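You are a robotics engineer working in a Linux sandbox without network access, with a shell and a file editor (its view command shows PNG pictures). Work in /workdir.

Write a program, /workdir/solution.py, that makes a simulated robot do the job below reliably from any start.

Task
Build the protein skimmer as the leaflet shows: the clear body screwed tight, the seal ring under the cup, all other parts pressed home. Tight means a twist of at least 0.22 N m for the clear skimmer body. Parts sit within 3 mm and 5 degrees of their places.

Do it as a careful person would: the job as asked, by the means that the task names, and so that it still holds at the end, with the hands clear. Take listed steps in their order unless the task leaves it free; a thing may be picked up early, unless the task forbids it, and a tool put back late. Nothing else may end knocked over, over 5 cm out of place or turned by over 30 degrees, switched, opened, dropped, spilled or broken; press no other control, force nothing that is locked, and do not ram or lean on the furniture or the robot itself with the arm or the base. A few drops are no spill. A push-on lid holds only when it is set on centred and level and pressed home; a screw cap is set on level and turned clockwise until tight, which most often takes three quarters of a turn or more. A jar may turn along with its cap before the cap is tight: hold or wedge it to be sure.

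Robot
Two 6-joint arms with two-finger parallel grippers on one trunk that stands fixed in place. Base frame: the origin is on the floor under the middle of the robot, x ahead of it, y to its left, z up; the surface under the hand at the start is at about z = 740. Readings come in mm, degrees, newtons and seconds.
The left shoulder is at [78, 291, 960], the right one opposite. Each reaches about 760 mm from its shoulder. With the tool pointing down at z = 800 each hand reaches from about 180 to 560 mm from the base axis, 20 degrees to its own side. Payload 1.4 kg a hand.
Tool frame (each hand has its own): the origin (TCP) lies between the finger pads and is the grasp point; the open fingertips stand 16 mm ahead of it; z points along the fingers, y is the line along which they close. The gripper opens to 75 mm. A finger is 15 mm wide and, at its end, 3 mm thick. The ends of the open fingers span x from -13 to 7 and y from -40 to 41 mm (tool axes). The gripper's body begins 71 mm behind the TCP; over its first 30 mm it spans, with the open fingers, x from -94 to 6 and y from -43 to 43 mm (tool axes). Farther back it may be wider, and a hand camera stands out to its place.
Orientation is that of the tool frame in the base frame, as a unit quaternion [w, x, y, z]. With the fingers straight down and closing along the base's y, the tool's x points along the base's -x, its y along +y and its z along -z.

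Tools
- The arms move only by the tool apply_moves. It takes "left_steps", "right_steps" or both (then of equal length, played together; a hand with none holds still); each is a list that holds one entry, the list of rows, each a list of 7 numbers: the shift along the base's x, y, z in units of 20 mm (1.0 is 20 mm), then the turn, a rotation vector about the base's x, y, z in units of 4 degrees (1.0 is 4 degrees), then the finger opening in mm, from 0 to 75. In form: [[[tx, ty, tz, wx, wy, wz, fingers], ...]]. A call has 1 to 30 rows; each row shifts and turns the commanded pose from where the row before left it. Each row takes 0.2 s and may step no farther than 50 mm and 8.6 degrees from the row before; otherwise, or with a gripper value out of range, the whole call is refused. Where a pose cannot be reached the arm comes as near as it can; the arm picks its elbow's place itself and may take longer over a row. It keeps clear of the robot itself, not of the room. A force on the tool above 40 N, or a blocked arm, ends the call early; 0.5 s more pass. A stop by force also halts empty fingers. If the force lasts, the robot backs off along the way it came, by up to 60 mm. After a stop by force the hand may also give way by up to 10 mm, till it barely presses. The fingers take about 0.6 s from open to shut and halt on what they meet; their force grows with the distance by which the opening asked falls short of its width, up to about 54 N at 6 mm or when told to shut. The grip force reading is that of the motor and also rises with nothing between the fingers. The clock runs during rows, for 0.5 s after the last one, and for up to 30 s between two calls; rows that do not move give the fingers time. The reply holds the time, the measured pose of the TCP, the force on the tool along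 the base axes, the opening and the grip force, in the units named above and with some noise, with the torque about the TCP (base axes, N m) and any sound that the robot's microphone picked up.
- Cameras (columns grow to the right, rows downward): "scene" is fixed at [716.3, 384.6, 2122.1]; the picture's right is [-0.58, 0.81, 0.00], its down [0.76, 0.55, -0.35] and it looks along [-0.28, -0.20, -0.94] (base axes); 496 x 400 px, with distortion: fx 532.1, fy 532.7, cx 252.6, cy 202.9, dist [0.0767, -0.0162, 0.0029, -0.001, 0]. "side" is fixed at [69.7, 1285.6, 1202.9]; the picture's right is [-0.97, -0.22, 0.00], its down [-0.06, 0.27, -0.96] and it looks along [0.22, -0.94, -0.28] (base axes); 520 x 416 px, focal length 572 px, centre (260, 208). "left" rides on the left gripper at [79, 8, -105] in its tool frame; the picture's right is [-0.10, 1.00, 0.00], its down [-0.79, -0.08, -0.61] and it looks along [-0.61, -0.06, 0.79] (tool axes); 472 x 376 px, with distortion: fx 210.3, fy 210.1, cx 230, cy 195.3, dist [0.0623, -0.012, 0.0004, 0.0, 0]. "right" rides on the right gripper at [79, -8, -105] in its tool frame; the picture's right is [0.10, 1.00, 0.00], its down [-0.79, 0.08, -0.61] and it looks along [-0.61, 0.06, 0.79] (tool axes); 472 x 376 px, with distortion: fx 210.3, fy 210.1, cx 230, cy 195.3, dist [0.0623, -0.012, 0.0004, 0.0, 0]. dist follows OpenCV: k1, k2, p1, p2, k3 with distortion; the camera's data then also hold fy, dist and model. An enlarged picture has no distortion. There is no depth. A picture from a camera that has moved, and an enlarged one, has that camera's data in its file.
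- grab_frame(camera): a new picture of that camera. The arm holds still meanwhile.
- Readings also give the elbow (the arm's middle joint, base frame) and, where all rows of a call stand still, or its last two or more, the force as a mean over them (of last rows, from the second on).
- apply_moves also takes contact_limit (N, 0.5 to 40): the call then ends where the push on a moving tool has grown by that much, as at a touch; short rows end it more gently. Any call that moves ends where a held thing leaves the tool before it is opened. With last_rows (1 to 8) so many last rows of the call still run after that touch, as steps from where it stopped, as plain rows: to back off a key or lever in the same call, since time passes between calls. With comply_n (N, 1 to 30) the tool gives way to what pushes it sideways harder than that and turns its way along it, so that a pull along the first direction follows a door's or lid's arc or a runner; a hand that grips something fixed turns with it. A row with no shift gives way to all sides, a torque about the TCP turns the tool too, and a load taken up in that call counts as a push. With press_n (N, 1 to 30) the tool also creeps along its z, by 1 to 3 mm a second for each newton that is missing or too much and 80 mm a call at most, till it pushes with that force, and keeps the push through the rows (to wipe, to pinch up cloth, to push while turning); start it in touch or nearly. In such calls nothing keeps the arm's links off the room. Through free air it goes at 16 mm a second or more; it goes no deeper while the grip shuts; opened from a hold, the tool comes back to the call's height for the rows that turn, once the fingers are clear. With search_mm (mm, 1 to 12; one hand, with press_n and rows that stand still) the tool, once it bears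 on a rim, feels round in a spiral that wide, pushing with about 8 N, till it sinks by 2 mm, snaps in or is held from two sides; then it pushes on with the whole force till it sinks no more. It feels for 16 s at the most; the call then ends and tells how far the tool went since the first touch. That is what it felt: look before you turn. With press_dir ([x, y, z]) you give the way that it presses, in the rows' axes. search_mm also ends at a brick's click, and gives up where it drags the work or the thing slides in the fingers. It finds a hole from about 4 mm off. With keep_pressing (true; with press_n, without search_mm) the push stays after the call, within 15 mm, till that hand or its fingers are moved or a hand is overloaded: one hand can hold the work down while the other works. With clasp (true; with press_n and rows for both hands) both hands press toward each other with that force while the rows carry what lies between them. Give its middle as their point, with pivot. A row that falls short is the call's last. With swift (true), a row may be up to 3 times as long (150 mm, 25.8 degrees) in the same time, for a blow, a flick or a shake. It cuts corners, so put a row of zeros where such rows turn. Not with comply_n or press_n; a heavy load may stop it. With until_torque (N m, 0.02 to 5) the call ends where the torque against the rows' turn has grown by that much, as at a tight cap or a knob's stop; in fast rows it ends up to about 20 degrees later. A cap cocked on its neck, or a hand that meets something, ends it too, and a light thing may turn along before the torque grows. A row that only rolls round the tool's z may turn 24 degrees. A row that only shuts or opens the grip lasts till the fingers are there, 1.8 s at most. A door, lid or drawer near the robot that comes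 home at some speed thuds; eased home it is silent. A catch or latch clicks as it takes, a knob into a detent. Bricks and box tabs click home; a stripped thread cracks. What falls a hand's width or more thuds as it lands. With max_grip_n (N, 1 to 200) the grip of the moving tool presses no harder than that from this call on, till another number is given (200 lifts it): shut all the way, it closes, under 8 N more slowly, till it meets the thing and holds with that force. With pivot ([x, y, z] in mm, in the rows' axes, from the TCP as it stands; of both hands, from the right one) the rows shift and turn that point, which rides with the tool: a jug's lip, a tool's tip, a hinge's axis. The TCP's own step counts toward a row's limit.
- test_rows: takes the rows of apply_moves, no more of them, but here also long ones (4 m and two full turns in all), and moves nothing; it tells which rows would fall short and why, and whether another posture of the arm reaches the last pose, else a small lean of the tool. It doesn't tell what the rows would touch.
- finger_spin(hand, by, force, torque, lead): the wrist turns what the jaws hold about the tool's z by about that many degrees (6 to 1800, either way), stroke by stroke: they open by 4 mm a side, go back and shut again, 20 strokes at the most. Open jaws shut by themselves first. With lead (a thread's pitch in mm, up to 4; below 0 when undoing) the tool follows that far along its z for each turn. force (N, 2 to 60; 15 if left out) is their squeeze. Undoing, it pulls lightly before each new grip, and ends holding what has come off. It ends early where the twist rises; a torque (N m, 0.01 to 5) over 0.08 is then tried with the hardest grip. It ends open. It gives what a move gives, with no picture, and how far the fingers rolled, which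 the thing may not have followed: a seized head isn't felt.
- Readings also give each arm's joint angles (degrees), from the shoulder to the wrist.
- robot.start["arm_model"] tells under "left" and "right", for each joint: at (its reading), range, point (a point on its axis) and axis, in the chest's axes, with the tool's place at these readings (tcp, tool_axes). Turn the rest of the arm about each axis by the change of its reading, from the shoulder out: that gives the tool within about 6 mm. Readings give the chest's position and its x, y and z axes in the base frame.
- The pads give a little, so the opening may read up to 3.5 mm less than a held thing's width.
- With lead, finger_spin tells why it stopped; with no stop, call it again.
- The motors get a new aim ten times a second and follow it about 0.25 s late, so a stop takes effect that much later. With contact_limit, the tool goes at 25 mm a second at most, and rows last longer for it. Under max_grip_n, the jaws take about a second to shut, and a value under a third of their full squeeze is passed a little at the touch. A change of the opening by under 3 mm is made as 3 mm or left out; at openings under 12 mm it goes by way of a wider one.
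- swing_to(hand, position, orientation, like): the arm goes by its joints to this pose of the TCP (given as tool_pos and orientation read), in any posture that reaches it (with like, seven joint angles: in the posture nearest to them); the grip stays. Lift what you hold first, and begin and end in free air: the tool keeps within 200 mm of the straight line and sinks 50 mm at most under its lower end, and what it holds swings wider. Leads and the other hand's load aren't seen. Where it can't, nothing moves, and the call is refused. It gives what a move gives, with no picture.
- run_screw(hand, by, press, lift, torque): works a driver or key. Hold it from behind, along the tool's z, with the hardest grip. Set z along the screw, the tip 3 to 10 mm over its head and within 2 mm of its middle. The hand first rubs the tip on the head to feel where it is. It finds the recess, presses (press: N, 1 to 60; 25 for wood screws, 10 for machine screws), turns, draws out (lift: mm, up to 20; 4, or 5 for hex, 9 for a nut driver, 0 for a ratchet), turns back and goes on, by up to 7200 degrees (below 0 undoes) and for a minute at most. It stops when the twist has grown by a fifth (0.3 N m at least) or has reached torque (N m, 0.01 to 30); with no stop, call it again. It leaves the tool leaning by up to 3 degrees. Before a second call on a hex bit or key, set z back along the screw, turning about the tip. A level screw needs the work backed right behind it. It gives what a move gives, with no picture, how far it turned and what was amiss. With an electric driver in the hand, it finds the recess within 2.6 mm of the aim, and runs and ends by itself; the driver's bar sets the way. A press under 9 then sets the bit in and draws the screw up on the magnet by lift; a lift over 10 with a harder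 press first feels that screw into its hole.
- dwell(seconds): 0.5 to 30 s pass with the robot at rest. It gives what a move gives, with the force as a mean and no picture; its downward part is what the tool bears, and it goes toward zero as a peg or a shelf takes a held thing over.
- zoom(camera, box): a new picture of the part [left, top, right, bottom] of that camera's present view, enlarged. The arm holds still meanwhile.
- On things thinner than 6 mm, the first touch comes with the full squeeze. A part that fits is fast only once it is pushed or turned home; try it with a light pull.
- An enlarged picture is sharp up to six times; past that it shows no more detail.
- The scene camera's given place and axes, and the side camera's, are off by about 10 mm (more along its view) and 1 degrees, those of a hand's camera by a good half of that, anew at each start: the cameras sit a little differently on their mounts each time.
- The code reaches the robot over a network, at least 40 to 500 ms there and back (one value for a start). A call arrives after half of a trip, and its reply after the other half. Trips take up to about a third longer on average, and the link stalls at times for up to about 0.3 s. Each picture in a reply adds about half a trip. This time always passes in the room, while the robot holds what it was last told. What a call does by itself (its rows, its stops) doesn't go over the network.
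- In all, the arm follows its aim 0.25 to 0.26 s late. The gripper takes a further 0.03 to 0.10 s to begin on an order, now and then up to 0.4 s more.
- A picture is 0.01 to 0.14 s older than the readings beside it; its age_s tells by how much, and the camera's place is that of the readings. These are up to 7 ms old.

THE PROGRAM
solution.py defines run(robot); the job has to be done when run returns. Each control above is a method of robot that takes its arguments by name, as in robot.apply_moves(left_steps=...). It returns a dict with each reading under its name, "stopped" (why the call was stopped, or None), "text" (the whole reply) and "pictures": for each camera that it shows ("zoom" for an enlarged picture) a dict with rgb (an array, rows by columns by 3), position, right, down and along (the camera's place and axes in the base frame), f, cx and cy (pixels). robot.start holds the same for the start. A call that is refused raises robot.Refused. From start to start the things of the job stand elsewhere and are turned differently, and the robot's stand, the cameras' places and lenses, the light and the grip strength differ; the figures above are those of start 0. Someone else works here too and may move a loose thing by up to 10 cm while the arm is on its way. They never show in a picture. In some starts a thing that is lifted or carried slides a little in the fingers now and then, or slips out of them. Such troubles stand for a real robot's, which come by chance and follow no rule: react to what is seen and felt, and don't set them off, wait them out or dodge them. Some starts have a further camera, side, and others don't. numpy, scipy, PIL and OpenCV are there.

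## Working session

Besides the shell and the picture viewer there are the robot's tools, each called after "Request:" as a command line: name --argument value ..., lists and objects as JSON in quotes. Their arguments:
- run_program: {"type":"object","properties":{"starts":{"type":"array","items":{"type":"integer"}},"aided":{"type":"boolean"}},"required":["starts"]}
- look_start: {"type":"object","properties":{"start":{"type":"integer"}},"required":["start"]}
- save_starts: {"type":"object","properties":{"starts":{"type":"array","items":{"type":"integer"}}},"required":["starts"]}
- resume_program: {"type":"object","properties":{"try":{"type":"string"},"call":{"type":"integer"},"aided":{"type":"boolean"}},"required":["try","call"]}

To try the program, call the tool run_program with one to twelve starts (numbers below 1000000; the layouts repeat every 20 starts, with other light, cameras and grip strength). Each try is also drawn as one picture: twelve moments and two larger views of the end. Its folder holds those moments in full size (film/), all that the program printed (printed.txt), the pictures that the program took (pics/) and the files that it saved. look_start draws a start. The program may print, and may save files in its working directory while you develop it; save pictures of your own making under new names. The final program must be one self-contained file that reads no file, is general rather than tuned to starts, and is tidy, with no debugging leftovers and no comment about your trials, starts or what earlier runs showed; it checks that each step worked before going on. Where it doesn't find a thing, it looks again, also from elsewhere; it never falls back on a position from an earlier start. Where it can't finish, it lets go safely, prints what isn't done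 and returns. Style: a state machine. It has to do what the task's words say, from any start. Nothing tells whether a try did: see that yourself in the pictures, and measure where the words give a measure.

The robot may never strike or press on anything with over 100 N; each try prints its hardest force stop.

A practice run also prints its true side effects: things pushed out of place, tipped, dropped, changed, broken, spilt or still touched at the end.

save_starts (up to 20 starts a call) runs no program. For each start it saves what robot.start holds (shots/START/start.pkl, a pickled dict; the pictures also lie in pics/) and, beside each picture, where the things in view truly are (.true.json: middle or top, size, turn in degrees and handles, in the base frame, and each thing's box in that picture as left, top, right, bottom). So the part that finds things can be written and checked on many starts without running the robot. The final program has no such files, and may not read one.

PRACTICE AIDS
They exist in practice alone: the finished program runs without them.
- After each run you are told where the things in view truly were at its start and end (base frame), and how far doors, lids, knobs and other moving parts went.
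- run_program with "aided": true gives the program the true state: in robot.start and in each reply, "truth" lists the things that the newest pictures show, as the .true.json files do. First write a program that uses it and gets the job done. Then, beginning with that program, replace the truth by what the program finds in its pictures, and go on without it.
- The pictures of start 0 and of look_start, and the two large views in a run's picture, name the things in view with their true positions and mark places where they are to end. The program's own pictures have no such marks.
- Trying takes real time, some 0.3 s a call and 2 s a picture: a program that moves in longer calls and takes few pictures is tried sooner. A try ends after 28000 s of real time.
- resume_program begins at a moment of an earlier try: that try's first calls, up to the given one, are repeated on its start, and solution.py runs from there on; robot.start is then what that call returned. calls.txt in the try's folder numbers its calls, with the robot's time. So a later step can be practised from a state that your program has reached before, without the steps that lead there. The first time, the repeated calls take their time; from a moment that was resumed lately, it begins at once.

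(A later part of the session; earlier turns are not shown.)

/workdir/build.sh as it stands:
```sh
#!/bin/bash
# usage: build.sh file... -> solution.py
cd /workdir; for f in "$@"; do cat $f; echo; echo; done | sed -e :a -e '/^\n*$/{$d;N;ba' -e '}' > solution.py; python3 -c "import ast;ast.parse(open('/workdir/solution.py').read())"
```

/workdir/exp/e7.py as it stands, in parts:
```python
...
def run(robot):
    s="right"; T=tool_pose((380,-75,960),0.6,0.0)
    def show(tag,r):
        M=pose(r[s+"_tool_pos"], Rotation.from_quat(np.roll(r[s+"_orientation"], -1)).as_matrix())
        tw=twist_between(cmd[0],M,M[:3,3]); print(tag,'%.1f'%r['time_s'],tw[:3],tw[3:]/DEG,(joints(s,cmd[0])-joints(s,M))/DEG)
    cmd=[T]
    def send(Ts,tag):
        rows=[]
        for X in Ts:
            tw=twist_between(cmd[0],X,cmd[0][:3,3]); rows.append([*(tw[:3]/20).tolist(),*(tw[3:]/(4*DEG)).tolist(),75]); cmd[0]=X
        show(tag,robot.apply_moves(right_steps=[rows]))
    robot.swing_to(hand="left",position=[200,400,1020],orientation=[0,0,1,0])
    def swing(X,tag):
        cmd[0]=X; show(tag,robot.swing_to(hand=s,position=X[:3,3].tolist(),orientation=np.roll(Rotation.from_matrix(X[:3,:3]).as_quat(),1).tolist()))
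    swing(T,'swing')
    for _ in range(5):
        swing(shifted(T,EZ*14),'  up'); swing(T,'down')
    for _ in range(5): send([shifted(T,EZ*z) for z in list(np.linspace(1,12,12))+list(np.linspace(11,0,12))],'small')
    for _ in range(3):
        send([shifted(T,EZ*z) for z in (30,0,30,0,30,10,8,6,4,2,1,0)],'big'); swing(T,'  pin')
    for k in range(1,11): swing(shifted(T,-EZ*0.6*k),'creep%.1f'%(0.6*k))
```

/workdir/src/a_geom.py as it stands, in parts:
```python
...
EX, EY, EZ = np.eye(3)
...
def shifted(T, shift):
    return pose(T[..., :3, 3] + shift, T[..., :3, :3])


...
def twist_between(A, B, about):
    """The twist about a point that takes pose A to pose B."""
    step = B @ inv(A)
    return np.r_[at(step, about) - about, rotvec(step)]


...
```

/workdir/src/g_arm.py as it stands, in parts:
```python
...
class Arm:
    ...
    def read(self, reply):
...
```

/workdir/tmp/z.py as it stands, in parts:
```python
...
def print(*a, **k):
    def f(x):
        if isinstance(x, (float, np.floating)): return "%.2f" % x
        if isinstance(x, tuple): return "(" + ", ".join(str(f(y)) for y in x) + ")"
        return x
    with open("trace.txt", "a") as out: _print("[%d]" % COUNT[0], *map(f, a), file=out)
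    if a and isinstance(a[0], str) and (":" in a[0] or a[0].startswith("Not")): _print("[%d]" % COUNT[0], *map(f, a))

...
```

Request:
run_program --starts '[14]'

```text
start 14: the program ran to its end; ended at 52 s after 33 calls; force stops 0; side effects: none; picture: runs/016_start14/film.png
truly, at the start (base frame, mm): skimmer base middle [379.0, -73.0, 773.0], turned 118.0 degrees; black seal ring middle [490.0, -277.0, 761.0], turned -95.0 degrees; red bubble plate middle [442.0, 105.0, 750.0], turned 33.0 degrees; clear skimmer body middle [590.0, 346.0, 773.0], turned -113.0 degrees; collection cup middle [357.0, -410.0, 771.0], turned 176.0 degrees; red cup lid middle [589.0, -237.0, 753.0], turned -87.0 degrees; grey drain pipe middle [405.0, 335.0, 797.0], turned -87.0 degrees; red level knob middle [543.0, -30.0, 754.0], turned -100.0 degrees; blue air tube middle [482.0, -359.0, 800.0], turned -95.0 degrees; white air muffler middle [440.0, -473.0, 753.0], turned -160.0 degrees; skimmer parts holder middle [487.0, -307.0, 754.0], turned -95.0 degrees
truly, at the end (base frame, mm): skimmer base middle [379.0, -73.0, 773.0], turned 118.0 degrees; black seal ring middle [490.0, -277.0, 761.0], turned -95.0 degrees; red bubble plate middle [442.0, 105.0, 750.0], turned 33.0 degrees; clear skimmer body middle [590.0, 346.0, 773.0], turned -113.0 degrees; collection cup middle [357.0, -410.0, 771.0], turned 176.0 degrees; red cup lid middle [589.0, -237.0, 753.0], turned -87.0 degrees; grey drain pipe middle [405.0, 335.0, 797.0], turned -87.0 degrees; red level knob middle [543.0, -30.0, 754.0], turned -100.0 degrees; blue air tube middle [482.0, -359.0, 800.0], turned -95.0 degrees; white air muffler middle [440.0, -473.0, 753.0], turned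 -160.0 degrees; skimmer parts holder middle [487.0, -307.0, 754.0], turned -95.0 degrees; leaflet middle [786.0, 40.0, 873.0], turned -97.0 degrees
22 -0.  ]
  up 5.9 [-0.81  0.09  1.6 ] [ 0.43 -0.23  0.06] [ 0.01  0.68 -0.69  0.45 -0.22  0.07]
down 6.7 [-0.7   0.99  1.4 ] [ 0.25 -0.04  0.17] [-0.11  0.17  0.07 -0.06 -0.18  0.06]
  up 7.6 [-0.91  0.58  1.8 ] [ 0.46 -0.34  0.17] [-0.08  0.74 -0.73  0.53 -0.19  0.09]
down 8.4 [-0.5  0.7  0.6] [0.08 0.14 0.28] [-0.09 -0.12  0.32 -0.28 -0.14  0.2 ]
  up 9.3 [-0.71  0.79  1.1 ] [ 0.43 -0.23  0.17] [-0.07  0.55 -0.59  0.48 -0.22  0.1 ]
down 10.2 [-0.4  0.9  0.1] [0.22 0.07 0.06] [-0.05  0.03 -0.01  0.05 -0.22  0.01]
  up 11.0 [-1.8   0.79  0.01] [0.22 0.07 0.28] [-0.17  0.44 -0.72  0.35 -0.22  0.11]
down 11.9 [-0.5   1.4   0.31] [0.19 0.18 0.17] [-0.11 -0.19  0.37 -0.22 -0.25  0.06]
small 17.3 [-1.1   0.7  -0.19] [0.01 0.36 0.17] [-0.09 -0.21  0.25 -0.33 -0.21  0.08]
small 22.8 [-0.91  1.1  -0.6 ] [0.04 0.25 0.17] [-0.14 -0.18  0.12 -0.13 -0.18  0.04]
small 28.2 [-1.11  0.8  -1.29] [0.04 0.25 0.17] [-0.12 -0.04 -0.26  0.12 -0.18  0.06]
small 33.6 [-0.6  0.8 -0.4] [0.04 0.25 0.17] [-0.08 -0.21  0.22 -0.2  -0.18  0.09]
small 39.0 [-0.6  0.3 -0.5] [0.04 0.25 0.17] [-0.03 -0.11  0.04 -0.11 -0.18  0.15]
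big 39.8 [-2.36 -0.93 15.8 ] [0.08 0.14 0.17] [-0.05 -0.17  3.91 -3.82 -0.14  0.13]
  pin 40.6 [-0.21  1.21 -1.9 ] [0.19 0.18 0.06] [-0.05 -0.13 -0.22  0.32 -0.25  0.01]
big 41.4 [-1.14  0.53 14.  ] [ 0.29 -0.15  0.17] [-0.11 -0.2   3.61 -3.12 -0.15  0.06]
  pin 42.3 [-0.5   0.69  1.1 ] [0.22 0.07 0.17] [-0.05  0.04  0.19 -0.17 -0.22  0.13]
big 43.1 [-1.17  0.37 17.3 ] [ 0.43 -0.23  0.17] [-0.07 -0.22  4.43 -3.78 -0.22  0.1 ]
  pin 44.0 [-0.7  1.  -0.7] [0.08 0.14 0.17] [-0.12 -0.07 -0.06  0.06 -0.14  0.05]
creep0.6 44.8 [-0.7  0.8 -0.2] [0.08 0.14 0.17] [-0.1  -0.05  0.03 -0.05 -0.14  0.07]
creep1.2 45.6 [-0.2  1.3  0.2] [0.19 0.18 0.17] [-0.08 -0.24  0.44 -0.24 -0.25  0.1 ]
creep1.8 46.5 [-0.2  1.3  0.9] [0.19 0.18 0.17] [-0.08 -0.27  0.65 -0.42 -0.25  0.1 ]
creep2.4 47.3 [-0.1  0.8  0.5] [0.08 0.14 0.06] [-0.05 -0.23  0.49 -0.33 -0.14  0.02]
creep3.0 48.1 [-0.3  1.1 -0.1] [0.08 0.14 0.17] [-0.1  -0.21  0.31 -0.18 -0.14  0.07]
creep3.6 49.0 [-0.7  0.8  0.2] [0.04 0.25 0.17] [-0.09 -0.2   0.35 -0.33 -0.18  0.09]
creep4.2 49.8 [-0.91  0.5  -0.69] [-0.03  0.47  0.06] [-0.03 -0.34  0.34 -0.39 -0.25  0.03]
creep4.8 50.6 [-0.61  0.9  -1.1 ] [0.01 0.36 0.17] [-0.08 -0.34  0.26 -0.21 -0.21  0.1 ]
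creep5.4 51.4 [-0.71  0.9  -0.5 ] [0.01 0.36 0.17] [-0.09 -0.33  0.39 -0.34 -0.21  0.09]
creep6.0 52.2 [-0.3  1.2 -0.2] [0.04 0.25 0.17] [-0.1  -0.36  0.52 -0.34 -0.18  0.07]
```

```bash
cd /workdir && head -14 runs/016_start14/printed.txt
```

```text
swing 3.3 [0.28 0.68 2.91] [ 0.5  -0.45  0.06] [-0.    0.5  -0.06  0.2  -0.15  0.06]
  up 4.2 [-1.21  0.68  1.6 ] [ 0.46 -0.34  0.17] [-0.11  0.82 -0.91  0.63 -0.19  0.06]
down 5.0 [0.09 1.38 2.41] [ 0.43 -0.23  0.06] [-0.06  0.17  0.34 -0.08 -0.22 -0.  ]
  up 5.9 [-0.81  0.09  1.6 ] [ 0.43 -0.23  0.06] [ 0.01  0.68 -0.69  0.45 -0.22  0.07]
down 6.7 [-0.7   0.99  1.4 ] [ 0.25 -0.04  0.17] [-0.11  0.17  0.07 -0.06 -0.18  0.06]
  up 7.6 [-0.91  0.58  1.8 ] [ 0.46 -0.34  0.17] [-0.08  0.74 -0.73  0.53 -0.19  0.09]
down 8.4 [-0.5  0.7  0.6] [0.08 0.14 0.28] [-0.09 -0.12  0.32 -0.28 -0.14  0.2 ]
  up 9.3 [-0.71  0.79  1.1 ] [ 0.43 -0.23  0.17] [-0.07  0.55 -0.59  0.48 -0.22  0.1 ]
down 10.2 [-0.4  0.9  0.1] [0.22 0.07 0.06] [-0.05  0.03 -0.01  0.05 -0.22  0.01]
  up 11.0 [-1.8   0.79  0.01] [0.22 0.07 0.28] [-0.17  0.44 -0.72  0.35 -0.22  0.11]
down 11.9 [-0.5   1.4   0.31] [0.19 0.18 0.17] [-0.11 -0.19  0.37 -0.22 -0.25  0.06]
small 17.3 [-1.1   0.7  -0.19] [0.01 0.36 0.17] [-0.09 -0.21  0.25 -0.33 -0.21  0.08]
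small 22.8 [-0.91  1.1  -0.6 ] [0.04 0.25 0.17] [-0.14 -0.18  0.12 -0.13 -0.18  0.04]
small 28.2 [-1.11  0.8  -1.29] [0.04 0.25 0.17] [-0.12 -0.04 -0.26  0.12 -0.18  0.06]
```

```bash
cd /workdir && sed -n 17,24p runs/016_start14/calls.txt | cut -c1-600; ls runs/016_start14
```

```text
17 39.0 s apply_moves
18 39.8 s apply_moves
19 40.6 s swing_to
20 41.4 s apply_moves
21 42.3 s swing_to
22 43.1 s apply_moves
23 44.0 s swing_to
24 44.8 s swing_to
calls.txt
film
film.png
pics
printed.txt
solution.py
```

```bash
cd /workdir && python3 - <<'E'
s=open('exp/e7.py').read()
i=s.index("    for _ in range(5):\n        swing")
s=s[:i]+'''    for _ in range(3):
        swing(shifted(T,EZ*14),'  up'); swing(T,'down')
    for _ in range(6):
        send([shifted(T,EZ*z) for z in (10,20,30,40,40,30,20,10,7,5,3,2,1,0)],'mid'); send([T]*3,'  zero'); 
    swing(T,'  pin')
    for _ in range(6):
        send([shifted(T,EZ*z) for z in (16,)],'  up'); send([shifted(T,EZ*z) for z in (12,8,5,3,1,0)],'down'); 
    swing(T,'  pin')
    send([shifted(T,EZ*z) for z in (30,0,30,0,30,10,8,6,4,2,1,0)],'big')
'''
s=s.replace("print(tag,'%.1f'%r['time_s'],","print(tag,r['stopped'] or '','%.1f'%r['time_s'],").replace("        tw=twist_between(cmd[0],M","        if tag=='big': print(r['text'][:200],r['text'][-400:])\n        tw=twist_between(cmd[0],M")
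open('exp/e7.py','w').write(s)
E
./build.sh src/a_geom.py exp/e7.py
```

```text
(no output)
```

Request:
run_program --starts '[14]'

```text
start 14: the program ran to its end; ended at 39 s after 35 calls; force stops 0; side effects: none; picture: runs/017_start14/film.png
truly, at the start (base frame, mm): skimmer base middle [379.0, -73.0, 773.0], turned 118.0 degrees; black seal ring middle [490.0, -277.0, 761.0], turned -95.0 degrees; red bubble plate middle [442.0, 105.0, 750.0], turned 33.0 degrees; clear skimmer body middle [590.0, 346.0, 773.0], turned -113.0 degrees; collection cup middle [357.0, -410.0, 771.0], turned 176.0 degrees; red cup lid middle [589.0, -237.0, 753.0], turned -87.0 degrees; grey drain pipe middle [405.0, 335.0, 797.0], turned -87.0 degrees; red level knob middle [543.0, -30.0, 754.0], turned -100.0 degrees; blue air tube middle [482.0, -359.0, 800.0], turned -95.0 degrees; white air muffler middle [440.0, -473.0, 753.0], turned -160.0 degrees; skimmer parts holder middle [487.0, -307.0, 754.0], turned -95.0 degrees
truly, at the end (base frame, mm): skimmer base middle [379.0, -73.0, 773.0], turned 118.0 degrees; black seal ring middle [490.0, -277.0, 761.0], turned -95.0 degrees; red bubble plate middle [442.0, 105.0, 750.0], turned 33.0 degrees; clear skimmer body middle [590.0, 346.0, 773.0], turned -113.0 degrees; collection cup middle [357.0, -410.0, 771.0], turned 176.0 degrees; red cup lid middle [589.0, -237.0, 753.0], turned -87.0 degrees; grey drain pipe middle [405.0, 335.0, 797.0], turned -87.0 degrees; red level knob middle [543.0, -30.0, 754.0], turned -100.0 degrees; blue air tube middle [482.0, -359.0, 800.0], turned -95.0 degrees; white air muffler middle [440.0, -473.0, 753.0], turned -160.0 degrees; skimmer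 parts holder middle [487.0, -307.0, 754.0], turned -95.0 degrees; leaflet middle [786.0, 40.0, 873.0], turned -97.0 degrees
1.31 15.41] [0.04 0.25 0.06] [-0.02 -0.08  3.64 -3.75 -0.18  0.05]
mid  15.7 [-2.59 -1.07 17.98] [ 0.21 -0.29  0.17] [-0.1   0.31  3.7  -3.65 -0.    0.08]
  zero  16.9 [-2.58 -1.31 18.18] [ 0.32 -0.26  0.17] [-0.03  0.38  3.63 -3.61 -0.11  0.14]
mid  17.7 [-2.76 -1.14 19.47] [ 0.39 -0.48  0.17] [-0.09  0.57  3.65 -3.61 -0.04  0.08]
  zero  18.9 [-2.76 -1.14 19.47] [ 0.39 -0.48  0.17] [-0.09  0.57  3.65 -3.61 -0.04  0.08]
mid  19.8 [-3.53 -2.16 21.04] [ 0.67 -0.63  0.17] [ 0.01  1.2   3.02 -3.33 -0.19  0.18]
  zero  21.0 [-3.74 -2.02 21.34] [ 0.57 -0.66  0.17] [-0.06  1.17  3.14 -3.45 -0.08  0.12]
  pin  21.8 [-0.92 -0.13  4.9 ] [ 0.32 -0.26  0.06] [-0.02  0.53  0.31 -0.44 -0.11  0.04]
  up  22.7 [-0.5 -0.1 -0.6] [ 0.32 -0.26  0.06] [ 0.01  0.74 -1.32  0.97 -0.11  0.07]
down  24.5 [-1.11 -0.   -1.49] [-0.14  0.44  0.06] [-0.04 -0.21 -0.07 -0.15 -0.14  0.03]
  up  25.3 [-1.3 -0.6 -1. ] [ 0.14 -0.08  0.17] [-0.02  0.74 -1.45  0.85 -0.07  0.15]
down  27.2 [-0.5  0.1 -0.7] [-0.07  0.22  0.06] [-0.03 -0.14  0.03 -0.11 -0.07  0.04]
  up  28.0 [-2.21 -1.1  -2.09] [-0.07  0.22  0.06] [-0.03  0.67 -1.65  0.76 -0.07  0.04]
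down  29.8 [-1.3   0.2   0.31] [-0.1   0.33  0.17] [-0.1  -0.13  0.23 -0.43 -0.11  0.08]
  up  30.6 [-2.2 -0.2 -1.2] [0.11 0.03 0.17] [-0.12  0.78 -1.58  0.84 -0.11  0.05]
down  32.4 [-0.6 -0.1 -0.4] [-0.07  0.22  0.06] [-0.01 -0.09  0.02 -0.15 -0.07  0.05]
  up  33.2 [-1.3  -0.3  -0.61] [ 0.18 -0.19  0.28] [-0.08  0.81 -1.45  0.89 -0.04  0.2 ]
down  35.0 [-0.2  0.6  0.1] [0.08 0.14 0.17] [-0.04 -0.16  0.27 -0.19 -0.14  0.13]
  up  35.9 [-1.9 -0.1 -1.1] [0.11 0.03 0.17] [-0.11  0.67 -1.38  0.74 -0.11  0.06]
down  37.7 [-0.2  0.4  0.5] [0.08 0.14 0.17] [-0.02 -0.14  0.33 -0.27 -0.14  0.15]
  pin  38.5 [-0.2  0.4  0.5] [0.08 0.14 0.17] [-0.02 -0.14  0.33 -0.27 -0.14  0.15]
time_s: 39.3
left_tool_pos: [201.8, 402.3, 1019.7]
left_orientation: [0.0, -0.003, 1.0, 0.006]
left_ft_force: [1.8, 0.2, 0.3]
left_ft_torque: [0.12, 0.01, 0.05]
left_width: 75.0
left_grasp_force: 0.1
  angles: [35.1, 39.0, 0.0, 52.8, 87.8, 89.9, 0.5]
right_elbow: [211.9, -193.1, 1165.1]
right hand out of reach, approached as far as the arm can: row 1 (row 1: joint 4 at its end (1 is at the shoulder); short by 14.0 mm and 0.0 degrees)
right joints allow a turn about the tool's z of: [120.0, -120.0]
chest position: [0.1, -0.1, 960.0]
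chest axes: [[1.0, 0.0, 0.0], [0.0, 1.0, 0.0], [0.0, 0.0, 1.0]]
big  39.3 [-0.88  0.   16.7 ] [ 0.32 -0.26  0.17] [-0.05 -0.23  4.3  -3.67 -0.11  0.13]
```

```bash
cd /workdir && head -20 runs/017_start14/printed.txt
```

```text
swing  3.3 [0.28 0.68 2.91] [ 0.5  -0.45  0.06] [-0.    0.5  -0.06  0.2  -0.15  0.06]
  up  4.2 [-1.21  0.68  1.6 ] [ 0.46 -0.34  0.17] [-0.11  0.82 -0.91  0.63 -0.19  0.06]
down  5.0 [0.09 1.38 2.41] [ 0.43 -0.23  0.06] [-0.06  0.17  0.34 -0.08 -0.22 -0.  ]
  up  5.9 [-0.81  0.09  1.6 ] [ 0.43 -0.23  0.06] [ 0.01  0.68 -0.69  0.45 -0.22  0.07]
down  6.7 [-0.7   0.99  1.4 ] [ 0.25 -0.04  0.17] [-0.11  0.17  0.07 -0.06 -0.18  0.06]
  up  7.6 [-0.91  0.58  1.8 ] [ 0.46 -0.34  0.17] [-0.08  0.74 -0.73  0.53 -0.19  0.09]
down  8.4 [-0.5  0.7  0.6] [0.08 0.14 0.28] [-0.09 -0.12  0.32 -0.28 -0.14  0.2 ]
mid  9.7 [-2.13 -0.71 15.01] [0.04 0.25 0.06] [-0.03 -0.36  4.02 -3.84 -0.18  0.04]
  zero  10.8 [-2.13 -0.71 15.01] [0.04 0.25 0.06] [-0.03 -0.36  4.02 -3.84 -0.18  0.04]
mid  11.7 [-1.98 -0.86 15.3 ] [0.22 0.07 0.17] [ 0.   -0.07  3.66 -3.51 -0.22  0.17]
  zero  12.9 [-2.15 -0.76 15.1 ] [0.19 0.18 0.17] [-0.01 -0.17  3.75 -3.62 -0.25  0.16]
mid  13.7 [-3.03 -1.03 15.51] [0.04 0.25 0.28] [-0.09 -0.09  3.68 -3.78 -0.18  0.2 ]
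  zero  14.9 [-2.83 -1.31 15.41] [0.04 0.25 0.06] [-0.02 -0.08  3.64 -3.75 -0.18  0.05]
mid  15.7 [-2.59 -1.07 17.98] [ 0.21 -0.29  0.17] [-0.1   0.31  3.7  -3.65 -0.    0.08]
  zero  16.9 [-2.58 -1.31 18.18] [ 0.32 -0.26  0.17] [-0.03  0.38  3.63 -3.61 -0.11  0.14]
mid  17.7 [-2.76 -1.14 19.47] [ 0.39 -0.48  0.17] [-0.09  0.57  3.65 -3.61 -0.04  0.08]
  zero  18.9 [-2.76 -1.14 19.47] [ 0.39 -0.48  0.17] [-0.09  0.57  3.65 -3.61 -0.04  0.08]
mid  19.8 [-3.53 -2.16 21.04] [ 0.67 -0.63  0.17] [ 0.01  1.2   3.02 -3.33 -0.19  0.18]
  zero  21.0 [-3.74 -2.02 21.34] [ 0.57 -0.66  0.17] [-0.06  1.17  3.14 -3.45 -0.08  0.12]
  pin  21.8 [-0.92 -0.13  4.9 ] [ 0.32 -0.26  0.06] [-0.02  0.53  0.31 -0.44 -0.11  0.04]
```

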